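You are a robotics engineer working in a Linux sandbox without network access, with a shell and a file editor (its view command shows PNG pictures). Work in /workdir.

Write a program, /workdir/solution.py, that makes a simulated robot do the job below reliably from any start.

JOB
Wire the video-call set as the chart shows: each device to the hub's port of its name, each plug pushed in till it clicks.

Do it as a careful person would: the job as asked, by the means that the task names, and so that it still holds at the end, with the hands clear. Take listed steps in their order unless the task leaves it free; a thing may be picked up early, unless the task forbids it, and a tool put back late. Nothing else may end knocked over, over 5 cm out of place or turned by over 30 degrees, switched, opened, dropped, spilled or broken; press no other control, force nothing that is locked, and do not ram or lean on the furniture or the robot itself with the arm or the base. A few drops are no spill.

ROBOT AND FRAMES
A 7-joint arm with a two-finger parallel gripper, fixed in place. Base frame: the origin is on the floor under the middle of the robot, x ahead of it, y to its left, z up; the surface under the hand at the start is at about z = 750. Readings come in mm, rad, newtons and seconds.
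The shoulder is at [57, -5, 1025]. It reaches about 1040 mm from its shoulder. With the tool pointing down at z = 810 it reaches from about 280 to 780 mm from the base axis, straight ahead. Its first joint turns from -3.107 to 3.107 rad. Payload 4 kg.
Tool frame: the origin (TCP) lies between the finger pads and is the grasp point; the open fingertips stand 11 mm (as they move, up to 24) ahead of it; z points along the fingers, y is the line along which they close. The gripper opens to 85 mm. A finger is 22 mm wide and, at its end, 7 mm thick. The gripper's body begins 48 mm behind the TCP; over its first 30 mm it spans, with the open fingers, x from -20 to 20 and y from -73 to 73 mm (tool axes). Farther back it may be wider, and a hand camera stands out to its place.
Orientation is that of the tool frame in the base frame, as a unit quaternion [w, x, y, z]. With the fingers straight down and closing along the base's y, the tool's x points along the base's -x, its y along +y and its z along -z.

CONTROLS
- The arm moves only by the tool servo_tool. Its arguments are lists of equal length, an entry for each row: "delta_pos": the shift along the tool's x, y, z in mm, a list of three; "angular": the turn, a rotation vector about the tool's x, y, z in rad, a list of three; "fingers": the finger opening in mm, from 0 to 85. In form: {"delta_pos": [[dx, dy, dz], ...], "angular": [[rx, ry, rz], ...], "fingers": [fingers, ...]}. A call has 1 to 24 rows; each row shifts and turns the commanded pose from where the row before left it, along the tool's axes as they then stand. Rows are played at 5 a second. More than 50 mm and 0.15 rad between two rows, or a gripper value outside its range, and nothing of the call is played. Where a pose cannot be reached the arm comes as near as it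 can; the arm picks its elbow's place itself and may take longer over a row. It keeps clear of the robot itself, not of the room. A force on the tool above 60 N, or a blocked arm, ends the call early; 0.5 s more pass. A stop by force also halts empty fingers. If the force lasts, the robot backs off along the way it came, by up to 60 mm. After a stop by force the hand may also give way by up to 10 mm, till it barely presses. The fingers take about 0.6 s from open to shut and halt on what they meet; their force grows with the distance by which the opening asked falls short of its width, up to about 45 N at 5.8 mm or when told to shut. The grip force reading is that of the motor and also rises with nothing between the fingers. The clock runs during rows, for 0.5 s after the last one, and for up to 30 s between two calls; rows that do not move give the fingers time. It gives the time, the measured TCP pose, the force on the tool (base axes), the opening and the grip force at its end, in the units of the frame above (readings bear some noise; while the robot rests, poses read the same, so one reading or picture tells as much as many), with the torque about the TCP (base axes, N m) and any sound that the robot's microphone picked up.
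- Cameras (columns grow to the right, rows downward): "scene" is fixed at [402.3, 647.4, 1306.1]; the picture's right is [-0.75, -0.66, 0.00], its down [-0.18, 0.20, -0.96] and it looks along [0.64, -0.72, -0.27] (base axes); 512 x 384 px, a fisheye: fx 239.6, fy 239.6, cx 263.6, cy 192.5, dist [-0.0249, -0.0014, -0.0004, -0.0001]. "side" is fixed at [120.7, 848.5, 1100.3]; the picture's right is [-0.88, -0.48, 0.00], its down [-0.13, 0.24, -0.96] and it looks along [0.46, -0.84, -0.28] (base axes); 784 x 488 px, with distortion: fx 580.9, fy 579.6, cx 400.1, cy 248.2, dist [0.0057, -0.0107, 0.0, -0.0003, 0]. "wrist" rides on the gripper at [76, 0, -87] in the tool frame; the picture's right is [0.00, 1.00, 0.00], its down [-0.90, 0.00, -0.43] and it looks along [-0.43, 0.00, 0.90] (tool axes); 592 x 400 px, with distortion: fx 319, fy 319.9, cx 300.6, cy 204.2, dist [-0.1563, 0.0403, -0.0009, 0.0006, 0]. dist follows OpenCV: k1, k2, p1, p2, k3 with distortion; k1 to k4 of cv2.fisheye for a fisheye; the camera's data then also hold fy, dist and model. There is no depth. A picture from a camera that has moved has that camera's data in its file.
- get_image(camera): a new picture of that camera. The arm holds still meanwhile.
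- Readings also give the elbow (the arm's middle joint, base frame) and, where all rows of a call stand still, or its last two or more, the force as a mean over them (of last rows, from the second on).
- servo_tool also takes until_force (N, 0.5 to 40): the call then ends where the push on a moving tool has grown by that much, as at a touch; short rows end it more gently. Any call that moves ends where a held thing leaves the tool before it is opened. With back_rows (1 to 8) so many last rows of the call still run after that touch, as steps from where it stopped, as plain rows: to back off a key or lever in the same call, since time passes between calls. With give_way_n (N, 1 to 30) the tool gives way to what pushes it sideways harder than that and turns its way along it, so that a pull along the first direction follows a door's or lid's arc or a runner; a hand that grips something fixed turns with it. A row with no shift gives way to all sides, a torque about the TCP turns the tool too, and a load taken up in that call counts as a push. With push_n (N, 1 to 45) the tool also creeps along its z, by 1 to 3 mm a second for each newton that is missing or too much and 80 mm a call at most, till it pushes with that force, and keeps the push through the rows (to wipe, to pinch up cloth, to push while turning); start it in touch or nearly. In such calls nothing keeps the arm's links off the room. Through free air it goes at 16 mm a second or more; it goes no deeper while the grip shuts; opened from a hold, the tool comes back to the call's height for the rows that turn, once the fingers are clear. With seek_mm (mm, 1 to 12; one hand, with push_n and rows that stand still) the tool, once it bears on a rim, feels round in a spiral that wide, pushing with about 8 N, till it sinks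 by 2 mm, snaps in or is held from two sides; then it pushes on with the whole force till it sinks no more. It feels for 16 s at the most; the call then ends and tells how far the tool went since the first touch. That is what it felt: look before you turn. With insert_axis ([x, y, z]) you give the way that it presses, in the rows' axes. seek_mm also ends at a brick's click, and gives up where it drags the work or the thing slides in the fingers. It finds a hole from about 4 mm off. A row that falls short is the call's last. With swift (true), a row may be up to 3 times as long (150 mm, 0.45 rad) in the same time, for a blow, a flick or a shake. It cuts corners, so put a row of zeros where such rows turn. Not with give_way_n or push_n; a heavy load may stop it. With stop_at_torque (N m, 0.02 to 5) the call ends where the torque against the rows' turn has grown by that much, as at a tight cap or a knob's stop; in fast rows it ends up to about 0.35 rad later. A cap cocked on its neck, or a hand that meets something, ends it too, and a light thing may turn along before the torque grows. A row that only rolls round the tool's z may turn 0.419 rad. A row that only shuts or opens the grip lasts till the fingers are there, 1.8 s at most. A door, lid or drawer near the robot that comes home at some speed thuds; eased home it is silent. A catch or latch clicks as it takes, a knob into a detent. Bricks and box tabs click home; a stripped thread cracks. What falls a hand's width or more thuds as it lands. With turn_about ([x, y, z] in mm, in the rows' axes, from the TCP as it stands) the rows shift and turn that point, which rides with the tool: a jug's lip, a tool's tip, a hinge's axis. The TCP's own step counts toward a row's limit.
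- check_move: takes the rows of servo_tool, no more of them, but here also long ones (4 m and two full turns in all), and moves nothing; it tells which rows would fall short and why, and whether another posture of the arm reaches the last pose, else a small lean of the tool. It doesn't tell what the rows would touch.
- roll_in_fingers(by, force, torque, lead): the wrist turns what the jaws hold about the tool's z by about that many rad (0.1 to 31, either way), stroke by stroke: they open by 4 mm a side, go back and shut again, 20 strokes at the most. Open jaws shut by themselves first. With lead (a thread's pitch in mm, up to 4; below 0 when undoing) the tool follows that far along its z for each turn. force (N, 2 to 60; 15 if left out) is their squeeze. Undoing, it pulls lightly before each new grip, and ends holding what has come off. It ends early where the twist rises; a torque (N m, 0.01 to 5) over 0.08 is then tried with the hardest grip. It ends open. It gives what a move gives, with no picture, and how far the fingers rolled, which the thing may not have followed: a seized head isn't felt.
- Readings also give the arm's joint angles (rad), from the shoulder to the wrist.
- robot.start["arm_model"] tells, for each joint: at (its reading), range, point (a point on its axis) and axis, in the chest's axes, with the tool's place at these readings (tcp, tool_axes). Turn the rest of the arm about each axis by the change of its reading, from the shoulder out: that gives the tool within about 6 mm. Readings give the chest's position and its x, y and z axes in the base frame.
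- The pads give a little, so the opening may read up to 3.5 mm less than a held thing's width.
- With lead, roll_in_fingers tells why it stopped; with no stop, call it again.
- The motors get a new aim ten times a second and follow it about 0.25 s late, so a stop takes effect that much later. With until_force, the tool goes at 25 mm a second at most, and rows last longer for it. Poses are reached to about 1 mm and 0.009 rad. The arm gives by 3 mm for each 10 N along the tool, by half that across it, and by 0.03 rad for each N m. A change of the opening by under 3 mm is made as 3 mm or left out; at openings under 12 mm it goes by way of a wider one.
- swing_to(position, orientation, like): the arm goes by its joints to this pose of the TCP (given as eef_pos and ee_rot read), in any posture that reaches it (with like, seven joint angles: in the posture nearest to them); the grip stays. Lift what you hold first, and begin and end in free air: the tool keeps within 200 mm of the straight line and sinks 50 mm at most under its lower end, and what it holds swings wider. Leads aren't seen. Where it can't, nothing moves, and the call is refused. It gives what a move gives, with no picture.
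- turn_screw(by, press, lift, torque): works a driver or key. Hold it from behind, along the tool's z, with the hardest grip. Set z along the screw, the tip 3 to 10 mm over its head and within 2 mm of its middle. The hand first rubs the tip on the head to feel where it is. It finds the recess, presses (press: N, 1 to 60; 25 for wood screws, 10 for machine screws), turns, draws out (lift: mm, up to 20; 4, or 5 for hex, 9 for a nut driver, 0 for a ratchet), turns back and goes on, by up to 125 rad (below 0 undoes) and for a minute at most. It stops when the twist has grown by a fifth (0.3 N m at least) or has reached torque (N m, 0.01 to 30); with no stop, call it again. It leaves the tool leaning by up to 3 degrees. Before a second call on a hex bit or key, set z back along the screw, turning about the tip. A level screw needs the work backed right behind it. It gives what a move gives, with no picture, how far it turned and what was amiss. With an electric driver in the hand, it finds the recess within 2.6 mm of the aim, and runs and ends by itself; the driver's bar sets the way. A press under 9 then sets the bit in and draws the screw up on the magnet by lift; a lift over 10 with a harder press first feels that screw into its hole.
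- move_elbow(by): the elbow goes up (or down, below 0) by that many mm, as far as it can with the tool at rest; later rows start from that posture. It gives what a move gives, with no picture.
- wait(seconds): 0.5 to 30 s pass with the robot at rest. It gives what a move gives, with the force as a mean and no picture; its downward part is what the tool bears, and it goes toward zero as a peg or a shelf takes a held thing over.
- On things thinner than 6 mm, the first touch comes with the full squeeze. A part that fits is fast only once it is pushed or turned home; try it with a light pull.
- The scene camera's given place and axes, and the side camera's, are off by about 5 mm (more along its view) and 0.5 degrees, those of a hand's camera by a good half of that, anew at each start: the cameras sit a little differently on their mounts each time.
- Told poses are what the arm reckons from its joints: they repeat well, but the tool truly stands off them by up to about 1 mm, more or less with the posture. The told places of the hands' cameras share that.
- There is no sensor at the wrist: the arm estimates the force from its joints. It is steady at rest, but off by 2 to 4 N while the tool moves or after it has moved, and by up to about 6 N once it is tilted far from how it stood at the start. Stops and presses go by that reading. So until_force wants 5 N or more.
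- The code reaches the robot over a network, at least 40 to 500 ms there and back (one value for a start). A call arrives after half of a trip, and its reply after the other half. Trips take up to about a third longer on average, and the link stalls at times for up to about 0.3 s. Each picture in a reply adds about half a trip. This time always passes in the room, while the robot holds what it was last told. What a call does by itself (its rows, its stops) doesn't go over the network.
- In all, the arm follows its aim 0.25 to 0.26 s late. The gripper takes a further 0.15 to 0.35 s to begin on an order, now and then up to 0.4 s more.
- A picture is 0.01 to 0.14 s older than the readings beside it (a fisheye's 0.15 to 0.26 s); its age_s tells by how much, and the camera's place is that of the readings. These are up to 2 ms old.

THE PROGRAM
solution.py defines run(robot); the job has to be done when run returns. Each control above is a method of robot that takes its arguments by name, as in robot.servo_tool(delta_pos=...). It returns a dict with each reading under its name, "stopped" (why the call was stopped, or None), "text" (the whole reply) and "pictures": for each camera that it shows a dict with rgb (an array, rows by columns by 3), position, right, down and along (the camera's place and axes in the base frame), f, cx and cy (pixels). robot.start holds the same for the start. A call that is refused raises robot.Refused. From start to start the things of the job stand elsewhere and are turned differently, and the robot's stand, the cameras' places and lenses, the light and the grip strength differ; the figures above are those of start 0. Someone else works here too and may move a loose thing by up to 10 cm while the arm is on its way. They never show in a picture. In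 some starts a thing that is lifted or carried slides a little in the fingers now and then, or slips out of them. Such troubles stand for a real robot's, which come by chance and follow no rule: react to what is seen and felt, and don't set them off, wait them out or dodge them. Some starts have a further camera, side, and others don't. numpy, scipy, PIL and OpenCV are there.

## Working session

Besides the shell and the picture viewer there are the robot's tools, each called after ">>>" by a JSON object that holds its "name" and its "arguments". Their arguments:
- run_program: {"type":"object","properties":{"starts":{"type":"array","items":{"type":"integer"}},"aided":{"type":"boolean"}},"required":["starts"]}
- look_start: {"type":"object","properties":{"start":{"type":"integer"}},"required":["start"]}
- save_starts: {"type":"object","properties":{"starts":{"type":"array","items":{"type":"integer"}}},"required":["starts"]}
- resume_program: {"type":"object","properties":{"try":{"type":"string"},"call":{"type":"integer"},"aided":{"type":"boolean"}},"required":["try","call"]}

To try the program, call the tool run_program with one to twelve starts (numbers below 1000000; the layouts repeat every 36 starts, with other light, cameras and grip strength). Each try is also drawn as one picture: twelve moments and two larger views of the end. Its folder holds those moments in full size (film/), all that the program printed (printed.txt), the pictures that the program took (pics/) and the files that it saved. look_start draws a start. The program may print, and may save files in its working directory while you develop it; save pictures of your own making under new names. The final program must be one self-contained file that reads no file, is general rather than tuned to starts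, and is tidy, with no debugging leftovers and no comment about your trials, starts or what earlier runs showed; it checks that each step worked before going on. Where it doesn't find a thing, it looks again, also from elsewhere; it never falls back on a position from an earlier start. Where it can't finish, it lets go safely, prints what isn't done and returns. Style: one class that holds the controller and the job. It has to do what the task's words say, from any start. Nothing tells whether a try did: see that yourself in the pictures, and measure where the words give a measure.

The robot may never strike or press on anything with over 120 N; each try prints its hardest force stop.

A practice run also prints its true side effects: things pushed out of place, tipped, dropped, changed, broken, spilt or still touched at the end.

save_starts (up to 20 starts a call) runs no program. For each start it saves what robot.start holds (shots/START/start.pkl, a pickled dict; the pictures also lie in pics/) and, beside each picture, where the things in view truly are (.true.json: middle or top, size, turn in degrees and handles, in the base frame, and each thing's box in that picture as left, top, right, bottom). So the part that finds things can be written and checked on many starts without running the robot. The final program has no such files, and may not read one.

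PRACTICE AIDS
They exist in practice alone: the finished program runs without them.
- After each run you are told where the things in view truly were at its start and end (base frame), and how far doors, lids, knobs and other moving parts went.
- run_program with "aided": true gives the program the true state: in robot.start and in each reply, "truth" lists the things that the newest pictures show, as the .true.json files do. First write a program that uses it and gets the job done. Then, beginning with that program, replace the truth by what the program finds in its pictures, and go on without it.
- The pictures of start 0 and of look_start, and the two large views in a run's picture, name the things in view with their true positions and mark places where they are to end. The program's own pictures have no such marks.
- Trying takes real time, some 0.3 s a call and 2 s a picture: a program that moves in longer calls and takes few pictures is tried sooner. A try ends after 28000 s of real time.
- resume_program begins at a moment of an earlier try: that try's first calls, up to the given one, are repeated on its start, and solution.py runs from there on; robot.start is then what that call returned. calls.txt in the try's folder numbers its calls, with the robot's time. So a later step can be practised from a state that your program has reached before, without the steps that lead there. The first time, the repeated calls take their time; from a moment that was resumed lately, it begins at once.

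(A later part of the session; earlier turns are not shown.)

```bash
cd /workdir && cat src/f_arm.py src/g_plugging.py
```

```text
Step = namedtuple("Step", "cost name lead row take info", defaults=[None])


class Setback(Exception):
    """A step didn't work; the job looks again and goes on."""


class WiringJob:
    """The arm's controller and the job."""

    def __init__(self, robot):
        self.robot = robot
        self.reading = robot.start
        self.aim = self.tool()
        self.fingers = OPEN
        self.heard = []
        model = robot.start["arm_model"]
        chest = np.eye(4)
        chest[:3, :3] = np.array(robot.start["chest axes"]).T
        chest[:3, 3] = robot.start["chest position"]
        joints = carry(chest, model["point"])
        self.shoulder = joints[1]
        self.upper_arm = np.linalg.norm(joints[3] - joints[1])
        self.forearm = np.linalg.norm(joints[5] - joints[3])
        self.hand_length = np.linalg.norm(carry(chest, model["tcp"]) - joints[5])
        self.camera = np.linalg.inv(self.aim) @ camera_pose(robot.start["pictures"]["wrist"])
        self.mount = np.eye(4)  # how the camera sits off its told place
        self.bloom = 0.0  # by how many pixels light things spread in its pictures
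        self.rail = None
        self.idle = np.zeros(3)  # the force reading with nothing touched
        self.home = set()  # the ports whose plugs have clicked
        self.way_back = []  # poses that lead to where what the hand holds can be put down
        self.tried = Counter()  # the kinds of step taken since the last plug went home
        self.spent = []  # the places where the fingers took or laid something since then

    # ---------------------------------------------------------------------------------- motion
    def tool(self):
        w, x, y, z = self.reading["ee_rot"]
        pose = frame(self.reading["eef_pos"])
        pose[:3, :3] = Rotation.from_quat([x, y, z, w]).as_matrix()
        return pose

    def force(self):
        return np.array(self.reading.get("mean force", self.reading["contact_force"]), float)

    def command(self, control, **arguments):
        try:
            self.reading = getattr(self.robot, control)(**arguments)
        except self.robot.Refused as refusal:
            raise Setback(f"{control} was refused: {refusal}") from None
        if self.reading.get("heard"):
            self.heard.append(str(self.reading["heard"]))

    def slack(self, pose):
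        """How well the arm reaches a pose: above zero, it does."""
        to_wrist = pose[:3, 3] - self.hand_length * pose[:3, 2] - self.shoulder
        span = np.linalg.norm(to_wrist)
        way = to_wrist / span
        up = np.array([0, 0, 1.0]) - way * way[2]
        along = (span ** 2 + self.upper_arm ** 2 - self.forearm ** 2) / (2 * span)
        rise = np.sqrt(max(self.upper_arm ** 2 - along ** 2, 0.0))
        forearm = to_wrist - along * way - rise * up / np.linalg.norm(up)
        bend = np.arccos(np.clip(forearm @ pose[:3, 2] / np.linalg.norm(forearm), -1, 1))
        return min(span - 255, self.upper_arm + self.forearm - 12 - span, 200 * (1.95 - bend))

    def clear(self, pose, gap):
        """Tells whether the hand at this pose keeps off the rail and what stands on it."""
        x, y, z = carry(np.linalg.inv(self.rail) @ pose, hand_points(gap)).T
        hit = (((x > -10) & (z < -22)) | ((x > -3) & (z < 32)) | ((x > 70) & (z < 260))
               | ((x > 0) & (np.abs(y) > 140) & (z < 106)))
        for port in self.home:
            hit |= (x > -43) & (np.abs(y - port) < 11) & (np.abs(z) < 8)
        return not hit.any()

    def play(self, poses, step=45.0, rest=0, **options):
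        """Plays rows from the aim through the poses. Tells whether all of them ran."""
        path = [self.aim] + route(self.aim, poses, step) + [poses[-1]] * rest
        rows = [between(a, b) for a, b in zip(path, path[1:])]
        self.aim = poses[-1]
        for first in range(0, len(rows), 24):
            part = np.array(rows[first:first + 24])
            self.command("servo_tool", delta_pos=part[:, :3].tolist(), angular=part[:, 3:].tolist(),
                         fingers=[self.fingers] * len(part), **options)
            if self.reading["stopped"] or "out of reach" in self.reading["text"]:
                self.aim = self.tool()
                return False
        return True

    def trust_reading(self):
        """Draws the aim towards the measured pose, so that no error builds up between them."""
        error = between(self.aim, self.tool())
        near = np.linalg.norm(error[:3]) < 2 and np.linalg.norm(error[3:]) < 0.015
        self.aim = self.aim @ nudge(error * (0.5 if near else 1.0))

    def move(self, *poses, step=45.0, rest=0, within=3.0, **options):
        """Goes through the poses in free air and makes sure that the tool got there."""
        if min(map(self.slack, poses)) < -8:
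            raise Setback("a pose is out of reach")
        for _ in range(3):
            self.trust_reading()
            ran = self.play(poses, step, rest, **options)
            error = between(poses[-1], self.tool())
            if np.linalg.norm(error[:3]) < within and np.linalg.norm(error[3:]) < 0.03:
                return
            if not ran or np.linalg.norm(self.force()) > 12:
                raise Setback("the arm was held up on its way")
            poses = poses[-1:]
        if np.linalg.norm(error[:3]) > 3:
            raise Setback("the arm doesn't reach its aim")

    def passable(self, pose):
        """The nearest pose that the arm reaches with the hand clear of the rail."""
        outward = np.r_[unit(np.arctan2(pose[1, 3], pose[0, 3])), 0]
        for size in range(0, 200, 4):
            for way in (-outward, outward, np.array([0, 0, 1.0])):
                other = shifted(pose, size * way)
                if self.slack(other) > 0 and self.clear(other, self.fingers):
                    return other
        raise Setback("there is no way for the arm")

    def travel(self, *poses, step=42.0, rest=1, **options):
        """Like move, but round what the arm doesn't reach and over the rail."""
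        path = route(self.aim, poses, step)
        self.move(*map(self.passable, path[:-1]), path[-1], step=step + 6, rest=rest, **options)

    def grip(self, opening):
        self.fingers = float(opening)
        self.play([self.aim], rest=2)

    def unwind(self):
        """Gives the arm a posture that leaves its joints room to turn. The hand has to be high up."""
        joints = np.abs(self.reading["joint angles"])
        if np.all(joints[::2] < (1.9, 2.1, 1.9, 2.2)) and self.aim[0, 0] > 0:
            return
        for at in ((450, 100, 1060), (400, -100, 1090), (340, 0, 1060), (350, 300, 1060)):
            x, y, z, w = Rotation.from_matrix(hand(at, tilt=0.3)[:3, :3]).as_quat()
            like = [float(np.arctan2(at[1], at[0])), 0.2, 0.0, 1.8, 0.0, 0.8, 0.0]
            try:
                self.command("swing_to", position=at, orientation=[w, x, y, z], like=like)
            except Setback as trouble:
                self.note("unwind", trouble)
                continue
            self.aim = self.tool()
            self.note("unwound", self.reading["joint angles"])
            return

    def look(self):
        """A view from the hand's camera."""
        reply = self.robot.get_image(camera="wrist")
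        if reply.get("heard"):
            self.heard.append(str(reply["heard"]))
        return self.view_of(reply["pictures"]["wrist"], self.reading["finger_gap"])

    def view_of(self, picture, gap):
        rgb = np.asarray(picture["rgb"], np.float32)
        view = Record(rgb=rgb, grey=rgb.mean(2), told=camera_pose(picture), dist=picture["dist"],
                      focal=np.array([picture["f"], picture["fy"]]),
                      centre=np.array([picture["cx"], picture["cy"]]), bloom=self.bloom)
        view.pose = view.told @ self.mount
        view.free = np.ones(rgb.shape[:2], np.float32)
        for block in finger_blocks(gap):
            pixels = project(view, block, self.camera @ self.mount)
            cv2.fillConvexPoly(view.free, cv2.convexHull(np.round(pixels).astype(np.int32)), 0.0)
        view.free = cv2.erode(view.free, np.ones((13, 13)))
        if self.rail is not None:
            view.hues = hues(rgb / table_colour(view, self.rail))
        return view

    def eye_at(self, target, distance, yaw=0.0, tilt=0.45, roll=0.0, above=0.0):
        """The tool pose that sees a point from so far, that many rad above the picture's middle."""
        pose = hand((0, 0, 0), yaw, tilt, roll)
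        seen = carry(pose @ self.camera, distance * np.array([0, -np.sin(above), np.cos(above)]))
        return shifted(pose, np.asarray(target) - seen)

    # -------------------------------------------------------------------------------- the rail
    def find_rail(self):
        self.unwind()
        for y in (100, 300, -100, 200, 0):
            self.move(hand((500, y, 980), tilt=0.7), rest=1)
            rough, score = spot_rail(self.look())
            if score < 1.5:
                continue
            self.move(self.eye_at(rough[:3, 3], 290, heading(rough), 0.55, above=0.25), rest=1)
            view = self.look()
            rough, score = spot_rail(view)
            if score > 2.0:
                self.rail, agreeing = fit_rail(view, rough, LOOSE_RAIL)
                self.note("rail", score, agreeing, self.rail[:3, 3].round(1))
                if agreeing > 100:
                    return
        raise Setback("the hub isn't to be seen")

    def calibrate(self):
        """Looks at the ports from several sides and fits the rail's pose and the camera's mount."""
        views = []
        for y, yaw, tilt, roll in ((260, 0.5, 0.9, 0.0), (200, -0.1, 0.6, -0.3), (60, -0.5, 0.8, 0.0),
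                                   (0, 0.0, 0.45, 0.0), (-60, 0.5, 0.8, 0.0), (-200, 0.1, 0.6, 0.3),
                                   (-260, -0.5, 0.9, 0.0)):
            options = [self.eye_at(carry(self.rail, (0, y, 0)), 215, heading(self.rail) + yaw,
                                   tilt * less, roll, above) for less in (1.0, 0.85, 0.7, 0.55)
                       for above in (0.25,)]
            pose = next((pose for pose in options if self.slack(pose) > 0), None)
            if pose is not None:
                self.move(pose, rest=2)
                views.append(self.look())
        self.fit_mount(views)

    def fit_mount(self, views):
        found = []
        for view in views:
            seen, agreeing = fit_rail(view, self.rail, LOOSE_RAIL, (7, 4, 2.5, 1.5))
            if agreeing > 50:
                found.append((view, plate_edges(view, seen, 1.5)))
        if len(found) < 4:
            raise Setback("the ports are not seen well enough")
        level = frame((*self.rail[:2, 3], TABLE + PORT_HEIGHT), heading(self.rail))

        def misfit(steps):
            mount, rail, *wobbles = map(nudge, steps[:-1].reshape(-1, 6))
            return steps[-1] + np.concatenate(
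                [plate_misfit(view, edges, level @ rail, view.told @ mount @ wobble)
                 for (view, edges), wobble in zip(found, wobbles)])

        spread = np.r_[3, 3, 5, [0.004] * 3, 10, 10, 1.5, 1e-3, 5e-4, 0.05,
                       np.tile([0.3] * 3 + [0.001] * 3, len(found)), 0.5]
        steps = np.zeros(len(spread))
        for scale in (4.0, 1.0, 0.5):
            steps = solve(misfit, steps, spread, scale)
        self.mount, self.rail = nudge(steps[:6]), level @ nudge(steps[6:12])
        self.bloom += steps[-1]
        self.note("calib", steps[:6].round(4).tolist(), round(self.bloom, 2), np.median(np.abs(misfit(steps))).round(2), self.rail[:3, 3].round(1).tolist())


    # ------------------------------------------------------------------------------- plugging in
    def on_table(self, at, yaw=0.0, height=0.0):
        """A pose in the base frame from a place of the top view."""
        return self.rail @ frame((*at, height - PORT_HEIGHT), yaw)

    def before_port(self, port, kind, depth, rail=None):
        """The pose of a plug whose tip is that deep in the port."""
        return (self.rail if rail is None else rail) @ frame((depth - kind.tip - kind.length / 2, port, 0))

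    def grasp_tilt(self, plug, port):
        """A tilt of the tool with which it can both take the plug and push it home, or None."""
        lying = self.on_table(plug.at, plug.yaw, plug.kind.height / 2)
        for tilt in (0.6, 0.7, 0.5, 0.8, 0.42, 0.34):
            grasp = plug_grasp(plug.kind, tilt)
            poses = [lying @ grasp, shifted(lying @ grasp, (0, 0, 60)),
                     self.before_port(port, plug.kind, -45) @ grasp,
                     self.before_port(port, plug.kind, plug.kind.tip + 28) @ grasp]
            if min(map(self.slack, poses)) > 2 and all(
                    self.clear(shifted(poses[0], (0, 0, up)), plug.kind.width + 12) for up in (0, 10, 20, 30)):
                return tilt
        return None

    def take_plug(self, plug, tilt):
        """Grasps a plug that lies on the table. Gives its pose in the tool's frame."""
        kind, grasp = plug.kind, plug_grasp(plug.kind, tilt)
        lying = self.on_table(plug.at, plug.yaw, kind.height / 2)
        self.fingers = kind.width + 12
        self.travel(shifted(lying @ grasp, (0, 0, 70)), shifted(lying @ grasp, (0, 0, 25)), rest=2)
        view = self.look()
        at, yaw, score = match_plug(top_view([view], self.rail, False)[0][plug.colour], kind, plug.at)
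        lying, (share,) = fit_plug([view], plug.colour, self.on_table(at, yaw, kind.height / 2), LYING)
        self.note("take", plug.colour, plug.at.round(), round(plug.yaw, 2), "tilt", tilt, "moved", (at - plug.at).round(1), round(score, 2), "share", round(share, 2))
        if score < 0.5 or share < 0.4 or abs(wrapped(yaw - plug.yaw)) > 0.35:
            raise Setback(f"the {plug.colour} plug isn't where it was")
        self.move(shifted(lying @ grasp, (0, 0, 14)), lying @ grasp, step=15, rest=1)
        lying = np.linalg.inv(self.tool()) @ lying
        self.grip(0)
        self.note("gap", self.reading["finger_gap"], self.reading["grip_force"], self.force(), between(np.linalg.inv(grasp), lying).round(3))
        if not -1.4 < self.reading["finger_gap"] - kind.width < 1.5:
            raise Setback(f"the {plug.colour} plug isn't gripped by its sides")
        return np.linalg.inv(grasp) @ nudge(between(np.linalg.inv(grasp), lying) * [1, 0, 1, 0, 1, 0])

    def holds(self, kind):
        return self.reading["finger_gap"] > kind.width - 3.5

    def line_up(self, colour, held, port):
        """Brings a held plug before a port. Gives its pose in the hand and the rail's, as seen."""
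        kind, grasp = KINDS[colour], np.linalg.inv(held)
        start = self.aim @ held
        x, y, _ = carry(np.linalg.inv(self.rail), start[:3, 3])
        raised = self.on_table((min(x, -70), y), heading(start) - heading(self.rail), PORT_HEIGHT + 30)
        over = shifted(self.before_port(port, kind, -35), (0, 0, 30))
        self.way_back = [shifted(self.aim, (0, 0, 2))]
        self.move(shifted(self.aim, (0, 0, 20)), step=20, within=5)
        self.way_back[:0] = [raised @ grasp, self.aim]
        self.travel(raised @ grasp, over @ grasp, self.before_port(port, kind, -22) @ grasp, step=25, rest=2)
        self.way_back[:0] = [self.aim, over @ grasp]
        if not self.holds(kind):
            raise Setback(f"the {colour} plug slipped out of the fingers")
        view = self.look()
        tool = view.told @ np.linalg.inv(self.camera)
        seen, (share,) = fit_plug([view], colour, tool @ held, IN_HAND)
        free, (share2,) = fit_plug([view], colour, seen, [4, 1, 4, 0.01, 0.2, 0.05], (3, 2))
        near = frame((0, port, 0))
        rail, agreeing = fit_rail(view, self.rail, NEAR_RAIL, (5, 2.5, 1.5), near)
        self.note("in hand", between(tool @ held, seen).round(3), round(share, 2), "free", between(seen, free).round(3), round(share2, 2), "rail", between(self.rail @ near, rail @ near).round(3), agreeing)
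        if share < 0.4:
            raise Setback(f"the {colour} plug has moved in the fingers")
        return np.linalg.inv(tool) @ seen, rail if agreeing > 15 else self.rail

    def depth(self, kind, held, port, rail):
        """Where the held plug's tip is, seen from the mouth of the port."""
        tip = carry(np.linalg.inv(rail) @ self.tool() @ held, (kind.length / 2 + kind.tip, 0, 0))
        return tip - [0, port, 0]

    def insert(self, kind, held, port, rail):
        """Feels for the port with the plug's tip and pushes the plug in where it gives."""
        grasp = np.linalg.inv(held)
        for side, up in PROBES:
            before, inside = (self.before_port(port, kind, depth, rail) @ frame((0, side, up)) @ grasp
                              for depth in (-5, 8))
            self.move(before, step=12, rest=2, within=0.8)
            self.idle = self.force()
            self.play([inside], step=3, until_force=7)
            tip = self.depth(kind, held, port, rail)
            self.note("probe", side, up, "tip", tip.round(1), "F", (self.force() - self.idle).round(1))
            if tip[0] > 0.6 and self.holds(kind) and self.press(kind, held, port, rail):
                return
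            if not self.holds(kind):
                return
            self.aim = self.tool()
            self.move(shifted(self.aim, -rail[:3, 0] * (self.depth(kind, held, port, rail)[0] + 6)), step=8)
        raise Setback("the plug doesn't find the port")

    def press(self, kind, held, port, rail):
        """Pushes straight along the port with a rising force, until the plug clicks.

        Tells whether the plug got well into the port."""
        self.aim = start = self.tool()
        axes, ahead, push = rail[:3, :3], np.zeros(3), 0.0
        for _ in range(14):
            short = kind.tip - self.depth(kind, held, port, rail)[0]
            if self.clicked() or push > (50 if short < 7 else 24) or short < -4:
                break
            force = (self.force() - self.idle) @ axes
            more = np.clip((54 - push) * 0.35, 1.0, 4.0 if push > 5 else 6.0)
            ahead += [more, 0.12 * force[1], 0.12 * force[2] + 0.18 * more]
            ran = self.play([shifted(start, axes @ ahead)], step=3, rest=2)
            push = -(self.force() - self.idle) @ axes[:, 0]
            self.note("  push", ahead.round(1), "tip", self.depth(kind, held, port, rail).round(1), "F", (self.force() - self.idle).round(1), "rot", between(start, self.tool())[3:].round(3), self.reading["finger_gap"], self.heard)
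            if not ran:
                break
        entered = self.clicked() or self.depth(kind, held, port, rail)[0] > kind.tip - 7
        self.play([shifted(self.tool(), -axes[:, 0] * 0.05 * push)], step=8, rest=1)
        return entered

    def clicked(self):
        return any("snap" in sound or "click" in sound for sound in self.heard)

    def let_go(self, opening, back=45.0):
        """Opens the fingers and draws them back along the tool."""
        self.way_back = []
        self.grip(opening)
        self.aim = self.tool()
        self.move(self.passable(self.aim @ frame((0, 0, -back))), step=25, rest=1)

    def seat(self, colour, port):
        """How far the plug in a port stands out from it, as a close view shows; None with no plug."""
        kind, view = KINDS[colour], self.look()
        near = frame((0, port, 0))
        rail, _ = fit_rail(view, self.rail, NEAR_RAIL, (5, 2.5, 1.5), near)
        fits = [fit_plug([view], colour, self.before_port(port, kind, kind.tip - out, rail), SEATED, (5, 3, 2))
                for out in (0, 4, 8)]
        pose, (share,) = max(fits, key=lambda fit: fit[1][0])
        out = -between(self.before_port(port, kind, kind.tip, rail), pose)[0]
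        self.note("seat", colour, port, round(out, 1), round(share, 2))
        return out if share > 0.3 else None, rail

    def plug_in(self, plug, port, tilt):
        held, rail = self.line_up(plug.colour, self.take_plug(plug, tilt), port)
        self.heard.clear()
        self.insert(plug.kind, held, port, rail)
        self.let_go(plug.kind.width + 10)
        self.make_fast(plug.colour, port, tilt, self.clicked())
        self.tried.clear()
        self.spent.clear()

    def make_fast(self, colour, port, tilt, clicked):
        """Makes sure that a plug in its port is home, with a new grip and a new push if need be."""
        kind, grasp = KINDS[colour], plug_grasp(KINDS[colour], tilt)
        for attempt in range(4):
            out, rail = self.seat(colour, port)
            if out is None and not clicked:
                self.home.discard(port)
                raise Setback(f"the {colour} plug isn't in its port")
            self.home.add(port)
            if out is None or out < (2.0 if clicked else 1.2 if attempt else -9):
                return
            self.heard.clear()
            pose = self.before_port(port, kind, kind.tip - out, rail) @ frame((-3, 0, -1)) @ grasp
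            self.move(pose @ frame((0, 0, -25)), pose, step=15, rest=2, within=1.0)
            self.idle = self.force()
            self.grip(0)
            self.press(kind, np.linalg.inv(grasp) @ frame((3, 0, 1)), port, rail)
            self.let_go(kind.width + 10)
            clicked = self.clicked()
        raise Setback(f"the {colour} plug doesn't click")

    def check_plugs(self):
        """Looks at every plug again from close by and pushes home any that has come out a little."""
        ports = sorted((port, row[1]) for row in CHART for port in row[2:])
        if carry(np.linalg.inv(self.rail), self.aim[:3, 3])[1] > 0:
            ports.reverse()
        for port, colour in ports:
            kind = KINDS[colour]
            tilt = self.grasp_tilt(Record(at=(-100, port), yaw=0.0, kind=kind), port) or 0.6
            pose = self.before_port(port, kind, kind.tip) @ plug_grasp(kind, tilt)
            self.fingers = kind.width + 10
            self.travel(self.passable(pose @ frame((0, 0, -45))), rest=2)
            out, _ = self.seat(colour, port)
            if out is None or out > 1.8:
                self.make_fast(colour, port, tilt, False)
        return True
```

```bash
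cd /workdir && cat src/d_leads.py src/h_cable.py
```

```text
# ----------------------------------------------------------------------------- seeing the leads
def hues(rgb):
    """How much of each lead's colour there is, with the table as grey 1 and a plug near 1."""
    r, g, b = np.moveaxis(rgb, -1, 0)
    raw = dict(red=r - np.maximum(g, b), green=g - np.maximum(r, b), blue=b - np.maximum(r, g),
               yellow=np.minimum(r, g) - b, white=rgb.min(-1))
    return {colour: raw[colour] / kind.vivid for colour, kind in KINDS.items()}


def table_colour(view, rail):
    grid = np.stack(np.meshgrid(np.arange(-240.0, -15, 5), np.arange(-400.0, 400, 5), [-PORT_HEIGHT]), -1)
    pixels = project(view, carry(rail, grid.reshape(-1, 3)))
    pixels = pixels[sample(view.free, pixels, 0) > 0.99].astype(int)
    shown = view.rgb[pixels[:, 1], pixels[:, 0]] if len(pixels) > 50 else view.rgb.reshape(-1, 3)
    return np.median(shown, 0) + 1


def overhang(points):
    """How far places of the top view lie beyond the table's edge."""
    beyond = np.array([EDGE, END]) + ROUNDING - points
    return np.linalg.norm(np.maximum(beyond, 0), axis=-1) - ROUNDING


def sag(points):
    """How far a cable hangs below the table's top at these places."""
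    return 0.003 * np.clip(overhang(points), 0, 120) ** 2


def top_view(views, rail, masked=True):
    """Maps of each colour on the table, every place taken from the view that sees it best."""
    grid = carry(rail, np.dstack([PLAN, 4 - PORT_HEIGHT - sag(PLAN)]))
    maps = {colour: np.zeros(grid.shape[:2], np.float32) for colour in KINDS}
    nearest = np.full(grid.shape[:2], np.inf)
    for view in views:
        pixels = project(view, grid).astype(np.float32)
        rgb = cv2.remap(view.rgb, pixels, None, cv2.INTER_LINEAR, borderMode=cv2.BORDER_REPLICATE)
        seen = cv2.remap(np.maximum(view.free, not masked), pixels, None, cv2.INTER_NEAREST) > 0
        far = np.where(seen, np.abs(grid[..., 1] - view.pose[1, 3]), np.inf)
        level = table_colour(view, rail)
        found, ground = hues(rgb / level), hues(cv2.medianBlur(rgb.astype(np.uint8), 51) / level)
        for colour in KINDS:
            rise = np.clip(found[colour] - np.maximum(ground[colour], 0), 0, 1)
            maps[colour] = np.where(far < nearest, rise, maps[colour]).astype(np.float32)
        nearest = np.minimum(nearest, far)
    return maps, np.isfinite(nearest)


def read(image, points, outside=0.0):
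    """A top view's values at points of the rail's frame."""
    cells = np.moveaxis(np.asarray(points)[..., :2] - [PLAN_X[0], PLAN_Y[0]], -1, 0)
    return ndimage.map_coordinates(image, cells.reshape(2, -1), order=1, cval=outside).reshape(cells.shape[1:])


def unit(angle):
    return np.stack([np.cos(angle), np.sin(angle)], -1)


def patch(xs, ys):
    return np.stack(np.meshgrid(xs, ys), -1).reshape(-1, 2)


def placed(points, at, yaw):
    """Points of a flat frame at each of the places and yaws."""
    yaw = np.asarray(yaw)[..., None]
    return (np.asarray(at)[..., None, :] + points[:, :1] * unit(yaw)
            + points[:, 1:] * unit(yaw + np.pi / 2))


def match_plug(image, kind, at):
    """The place and yaw near a point where a plug's outline fits best, and how well."""
    x, y = kind.length / 2, kind.width / 2
    parts = ((1.0, patch(np.linspace(2 - x, x - 2, 7), [1.5 - y, 0, y - 1.5])),
             (-0.5, patch(np.linspace(2 - x, x - 2, 5), [-y - 3, y + 3])),
             (-0.2, patch([x + 2.5, -x - 3.5], [-y, y])),
             (0.4, patch(-x - np.array([4.0, 9, 14, 19]), [0])),
             (-0.2, patch(x + np.array([3.0, 13, 17]), [0])))
    points = np.concatenate([part for _, part in parts])
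    weights = np.concatenate([np.full(len(part), share / len(part)) for share, part in parts])
    best = np.r_[at, 0.0]
    for shifts, turns in ((np.arange(-8, 9, 2), np.arange(36) * np.pi / 18),
                          (np.arange(-2, 2.1, 0.5), np.linspace(-0.15, 0.15, 11))):
        trials = best + np.stack(np.meshgrid(shifts, shifts, turns), -1).reshape(-1, 3)
        scores = read(image, placed(points, trials[:, :2], trials[:, 2])) @ weights
        best = trials[np.argmax(scores)]
    fill = read(image, placed(parts[0][1], best[:2], best[2])).mean()
    return best[:2], float(wrapped(best[2])), float(min(scores.max(), 1.3 * fill))


def find_plugs(maps):
    """All plugs that lie in the top view."""
    plugs = []
    for colour, kind in KINDS.items():
        thick = cv2.GaussianBlur(cv2.erode(maps[colour], np.ones((5, 5))), (0, 0), 2.5)
        peaks = (thick > 0.35) & (thick == cv2.dilate(thick, np.ones((13, 13))))
        seeds = sorted(np.argwhere(peaks), key=lambda cell: -thick[tuple(cell)])[:14]
        found = [match_plug(maps[colour], kind, cell + [PLAN_X[0], PLAN_Y[0]]) for cell in seeds]
        for at, yaw, score in sorted(found, key=lambda match: -match[2]):
            taken = [point for plug in plugs for point in
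                     (plug.at, plug.at + unit(plug.yaw) * (20 if colour != plug.colour else 8),
                      plug.at - 8 * unit(plug.yaw))]
            if score > 0.6 and all(np.linalg.norm(at - point) > 11 for point in taken):
                plugs.append(Record(colour=colour, kind=kind, at=at, yaw=yaw, score=score))
    return plugs


def rear(plug):
    return plug.at - unit(plug.yaw) * (plug.kind.length / 2 + RELIEF)


def trace(maps, plug, goals, step=5.0):
    """Follows a plug's cable. Gives its course and which of the goal points it ends at, if any."""
    own = cv2.GaussianBlur(maps[plug.colour], (0, 0), 1.0)
    cover = np.max([maps[colour] for colour in KINDS if colour != plug.colour], 0)
    gains = np.maximum(np.minimum(own, 0.3) + 0.5 * own, 0.4 * np.minimum(cover, 0.5)) - 0.25
    turns = np.linspace(-0.48, 0.48, 17)
    paths, yaw, bend, score = rear(plug)[None, None], np.array([plug.yaw + np.pi]), np.zeros(1), np.zeros(1)
    best, ended = (-np.inf, paths[0]), (0.0, None, None)
    for count in range(1, int((CABLE + 50) / step)):
        parent, turn = np.repeat(np.arange(len(yaw)), len(turns)), np.tile(turns, len(yaw))
        yaw = yaw[parent] + turn
        at = paths[parent, -1] + step * unit(yaw)
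        score = score[parent] + read(gains, at, -0.25) - 2 * turn ** 2 - 2 * (turn - bend[parent]) ** 2
        order = np.argsort(-score)
        keys = np.round(at[order] / 2) @ [1, 1e3] + 1e6 * np.round(yaw[order] / 0.2)
        keep = order[np.sort(np.unique(keys, return_index=True)[1])[:150]]
        paths = np.concatenate([paths[parent[keep]], at[keep, None]], 1)
        yaw, bend, score = yaw[keep], turn[keep], score[keep]
        if score[0] > best[0]:
            best = (score[0], paths[0])
        for index, goal in enumerate(goals if count * step > CABLE - 60 else ()):
            off = np.linalg.norm(paths[:, -1] - goal, axis=1)
            rating = np.where(off < 6, score / count - 0.01 * off, 0)
            if rating.max() > max(ended[0], 0.08):
                ended = (rating.max(), paths[np.argmax(rating)], index)
    return ended[1:] if ended[2] is not None else (best[1], None)


def lies_over(maps, upper, lower):
    """Above zero where the first lead lies on the second, below zero where it lies under it."""
    def dense(path):
        return ndimage.zoom(path, (5, 1), order=1)

    def shown(lead, path, near):
        values = read(maps[lead.colour], path)
        return np.mean(np.minimum(values[near] / np.median(values), 1))

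    a, b = dense(upper.course), dense(lower.course)
    apart = np.linalg.norm(a[:, None] - b, axis=2)
    if apart.min() > 2:
        return 0.0
    return shown(upper, a, apart.min(1) <= 2) - shown(lower, b, apart.min(0) <= 2)


def outline_course(plugs, cable):
    """A lead's course from tip to tip."""
    ends = [plug.at + np.arange(plug.kind.length / 2 + plug.kind.tip, -22, -5)[:, None] * unit(plug.yaw)
            for plug in plugs]
    return np.concatenate([ends[0], cable] + [end[::-1] for end in ends[1:]])


def cells(points):
    return np.round(np.asarray(points) - [PLAN_X[0], PLAN_Y[0]])[..., ::-1].astype(np.int32)


def strangers(scene, colour):
    """Where the top view shows something other than a lead of that colour."""
    return np.max([scene.fixed] + [scene.maps[other] for other in KINDS if other != colour], 0)


def room_round(scene, lead):
    """How far each place of the table is from all but this lead."""
    own = np.zeros(scene.fixed.shape, np.uint8)
    cv2.polylines(own, [cells(lead.course)], False, 1, 9)
    for plug in lead.plugs:
        span = plug.at + np.outer([-12, 12 + plug.kind.tip], unit(plug.yaw))
        cv2.polylines(own, [cells(span)], False, 1, int(plug.kind.width + 8))
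    taken = np.max([scene.fixed] + [image * (1 - own * (colour in (lead.colour, "white")))
                                    for colour, image in scene.maps.items()], 0) > 0.3
    taken[overhang(PLAN) > -4] = False
    return cv2.distanceTransform(np.uint8(~taken & scene.seen), cv2.DIST_L2, 5)


def lies_free(scene, plug):
    """Tells whether nothing lies over a plug or where the fingers would close on it."""
    half, side = plug.kind.length / 2, plug.kind.width / 2
    beside = np.concatenate([patch(np.arange(-half - 3, 4), way * np.arange(side + 4, side + 14))
                             for way in (-1, 1)])
    near = np.concatenate([beside, patch(np.arange(-half - 5, half + plug.kind.tip + 3),
                                         np.arange(-side - 3, side + 4))])
    others = np.max([scene.fixed] + [image for colour, image in scene.maps.items()
                                     if colour not in (plug.colour, "white")], 0)
    metal = (near[:, 0] > half - 3) & (np.abs(near[:, 1]) < side + 2)
    hits = (read(others, placed(near, plug.at, plug.yaw)) > 0.4).sum()
    hits += (read(scene.maps[plug.colour], placed(beside, plug.at, plug.yaw)) > 0.4).sum()
    if plug.colour != "white":
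        hits += (read(scene.maps["white"], placed(near[~metal], plug.at, plug.yaw)) > 0.4).sum()
    return plug.score > 0 and hits < 8


def cable_frame(cable, index):
    """The place and the direction of a cable at one of its points."""
    dx, dy = cable[min(index + 2, len(cable) - 1)] - cable[max(index - 2, 0)]
    return cable[index], np.arctan2(dy, dx)


def pinch_is_free(scene, lead, index):
    """Tells whether the cable shows at this point, with nothing else where the fingers would close."""
    at, along = cable_frame(lead.cable, index)
    across = np.arange(-15.0, 16)
    own = read(scene.maps[lead.colour], placed(patch(np.arange(-10.0, 11), across), at, along))
    own = own.reshape(len(across), -1)
    others = read(strangers(scene, lead.colour), placed(patch(np.arange(-13.0, 14), across), at, along))
    hits = (others > 0.4).sum() + (own[np.abs(across) > 6] > 0.4).sum()
    return hits < 6 and own[np.abs(across) < 3].max(0).mean() > 0.25


def make_lead(plugs, cable, rows, anchor=None):
    """A lead: its loose plugs, its cable, the chart's rows that it can serve, and its port, if any."""
    return Record(colour=plugs[0].colour, plugs=plugs, cable=cable, rows=rows, anchor=anchor,
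                  course=outline_course(plugs, cable))


def hidden_plug(maps, colour, socket):
    """The plug and the cable of a lead that is followed from its port, or None."""
    kind = KINDS[colour]
    start = Record(colour=colour, kind=kind, at=socket + [kind.length / 2 + RELIEF, 0], yaw=0.0)
    path = trace(maps, start, [])[0][::-1]
    if len(path) < 30:
        return None
    at, along = cable_frame(path, 3)
    return Record(colour=colour, kind=kind, at=at, yaw=float(wrapped(along + np.pi)), score=0.0), path[8:]


def touches(one, other):
    return np.linalg.norm(one.course[:, None] - other.course, axis=2).min() < 4


def crowding(room, kind, spots, yaw):
    """A cost for laying a plug at each of the spots, by how near other things are."""
    free = read(room, placed(patch([-20.0, -8, 4, 16, 26], [0]), spots, yaw)).min(-1)
    off_limits = (spots[:, 0] > -60) | (overhang(spots) > -45)
    return (np.clip(kind.width / 2 + 26 - free, 0, 24) / 10) ** 2 + 9 * off_limits


def first_plug_strain(other, port, other_port):
    """A cost for plugging one end in while the other lies there: it shouldn't be dragged or crossed."""
    side = (other[..., 1] - port) * np.sign(other_port - port)
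    apart = np.hypot(side, other[..., 0] + 60)
    return np.maximum(apart - 170, 0) / 40 + np.maximum(55 - side, 0) / 12 + np.abs(side - 90) / 400


def carry_stations(at, facing, plugs, covered, spot, yaw, longer):
    """Places, yaws and heights for the pinched middle of a lead, and how many lead up to its pause.

    The lead is stood up over its plugs, or drawn out backwards where a wired one covers it,
    carried with the plugs hanging, and laid down backwards so that they point ahead."""
    hang = HANG + longer
    top = np.array([np.clip(plugs[0], -185, -185 if covered else -115), plugs[1]])
    stations = [(at, facing, 0.0)]
    stations += [(top + (at - top) * np.cos(turn), facing, (hang - 25) * np.sin(turn))
                 for turn in (0.15, 0.5, 0.85, 1.2, np.pi / 2)]
    end = spot + (18 + longer) * unit(yaw)
    stations += [(top, facing, hang + 40), ((min(end[0], -140), end[1]), yaw, hang + 40), (end, yaw, hang + 30)]
    pause = len(stations)
    stations += [(end - (155 + longer) * (np.cos(turn)) * unit(yaw), yaw, (hang - 27) * np.sin(turn))
                 for turn in (np.pi / 2, 1.3, 1.0, 0.7, 0.4, 0.06)]
    return stations, pause

    # ------------------------------------------------------------------------------ moving a lead
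    def leaning(self, pinch, grasp):
        """The tool's pose for a pinched cable, leant about the cable if the reach asks for it."""
        for lean in sorted(np.arange(-0.7, 0.71, 0.05), key=abs):
            tool = pinch @ grasp
            axis = carry(tool, (1, 0, 0)) - tool[:3, 3]
            axis = np.r_[axis[:2] / np.linalg.norm(axis[:2]), 0]
            turn = frame(pinch[:3, 3]) @ nudge(np.r_[0, 0, 0, lean * axis]) @ frame(-pinch[:3, 3])
            if self.slack(turn @ tool) > 4 and self.clear(turn @ tool, 0.0):
                return turn @ tool
        return None

    def cable_moves(self, along, stations):
        """The tool's poses that pinch a cable at the first station and take it through the others.

        A station is a place, a yaw and a height; the cable runs at the given yaw at the first."""
        frames = [self.on_table(*station) for station in stations]
        turned = stations[-1][1] - stations[0][1]
        for tilt in (0.0, 0.25, -0.25, 0.45, -0.45):
            for yaw in sorted(wrapped(along + np.array([0, np.pi])), key=lambda y: abs(y + turned / 2 - 0.2)):
                grasp = cable_grasp(yaw - stations[0][1], tilt)
                first = frames[0] @ grasp
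                if (max(abs(yaw), abs(yaw + turned)) > 2.4 or self.slack(first) < 4
                        or self.slack(shifted(first, (0, 0, 35))) < 0 or not self.clear(first, 16.0)):
                    continue
                poses = [self.leaning(pinch, grasp) for pinch in frames[1:]]
                if all(pose is not None for pose in poses):
                    return [first] + poses
        return None

    def pinch(self, lead, index, pose):
        """Takes a lead's cable at one of its points."""
        at, along = cable_frame(lead.cable, index)
        self.spent.append(at)
        self.fingers = 30.0
        self.travel(self.passable(shifted(pose, (0, 0, 80))), shifted(pose, (0, 0, 35)), rest=2)
        image = top_view([self.look()], self.rail, False)[0][lead.colour]
        shifts = np.arange(-8, 8.1, 0.5)[:, None] * unit(along + np.pi / 2)
        stretch = lead.cable[max(index - 3, 0):index + 4]
        shown = ndimage.gaussian_filter1d(read(image, stretch + shifts[:, None]).mean(1), 2.0)
        shift = shifts[np.argmax(shown)]
        self.note("pinch", lead.colour, at.round(), "shift", shift.round(1), round(float(shown.max()), 2))
        if shown.max() < 0.25:
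            raise Setback(f"the {lead.colour} lead isn't where it was")
        deeper = 0.3 if overhang(at) < 20 else 4 + 1.3 * sag(at)
        pose = shifted(pose, self.rail[:3, :2] @ shift - [0, 0, deeper])
        self.fingers = 15.0
        self.move(shifted(pose, (0, 0, 18)), shifted(pose, (0, 0, 8)), step=12, rest=2)
        self.play([pose], step=5, rest=1)
        self.grip(0)
        self.note("pinched", self.reading["finger_gap"], self.reading["grip_force"], self.force())
        if not 0.1 < self.reading["finger_gap"] < 4.0:
            raise Setback(f"the {lead.colour} cable isn't between the fingers, or not alone")

    def shift_lead(self, lead, index, poses, pause, goal):
        """Pinches a lead, takes it through the poses and lets go. It rests at one, to stop swinging."""
        self.pinch(lead, index, poses[0])
        self.aim = self.tool()
        self.way_back = [shifted(poses[0], (0, 0, 8))]
        self.spent.append(goal)
        self.travel(*poses[1:pause], step=24, rest=4)
        self.note("carried", self.reading["finger_gap"], self.force())
        if self.reading["finger_gap"] < 0.1:
            raise Setback(f"the {lead.colour} lead slipped out of the fingers")
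        self.way_back = [poses[-1]]
        self.travel(*poses[pause:], step=22)
        self.let_go(18.0, 55.0)
```

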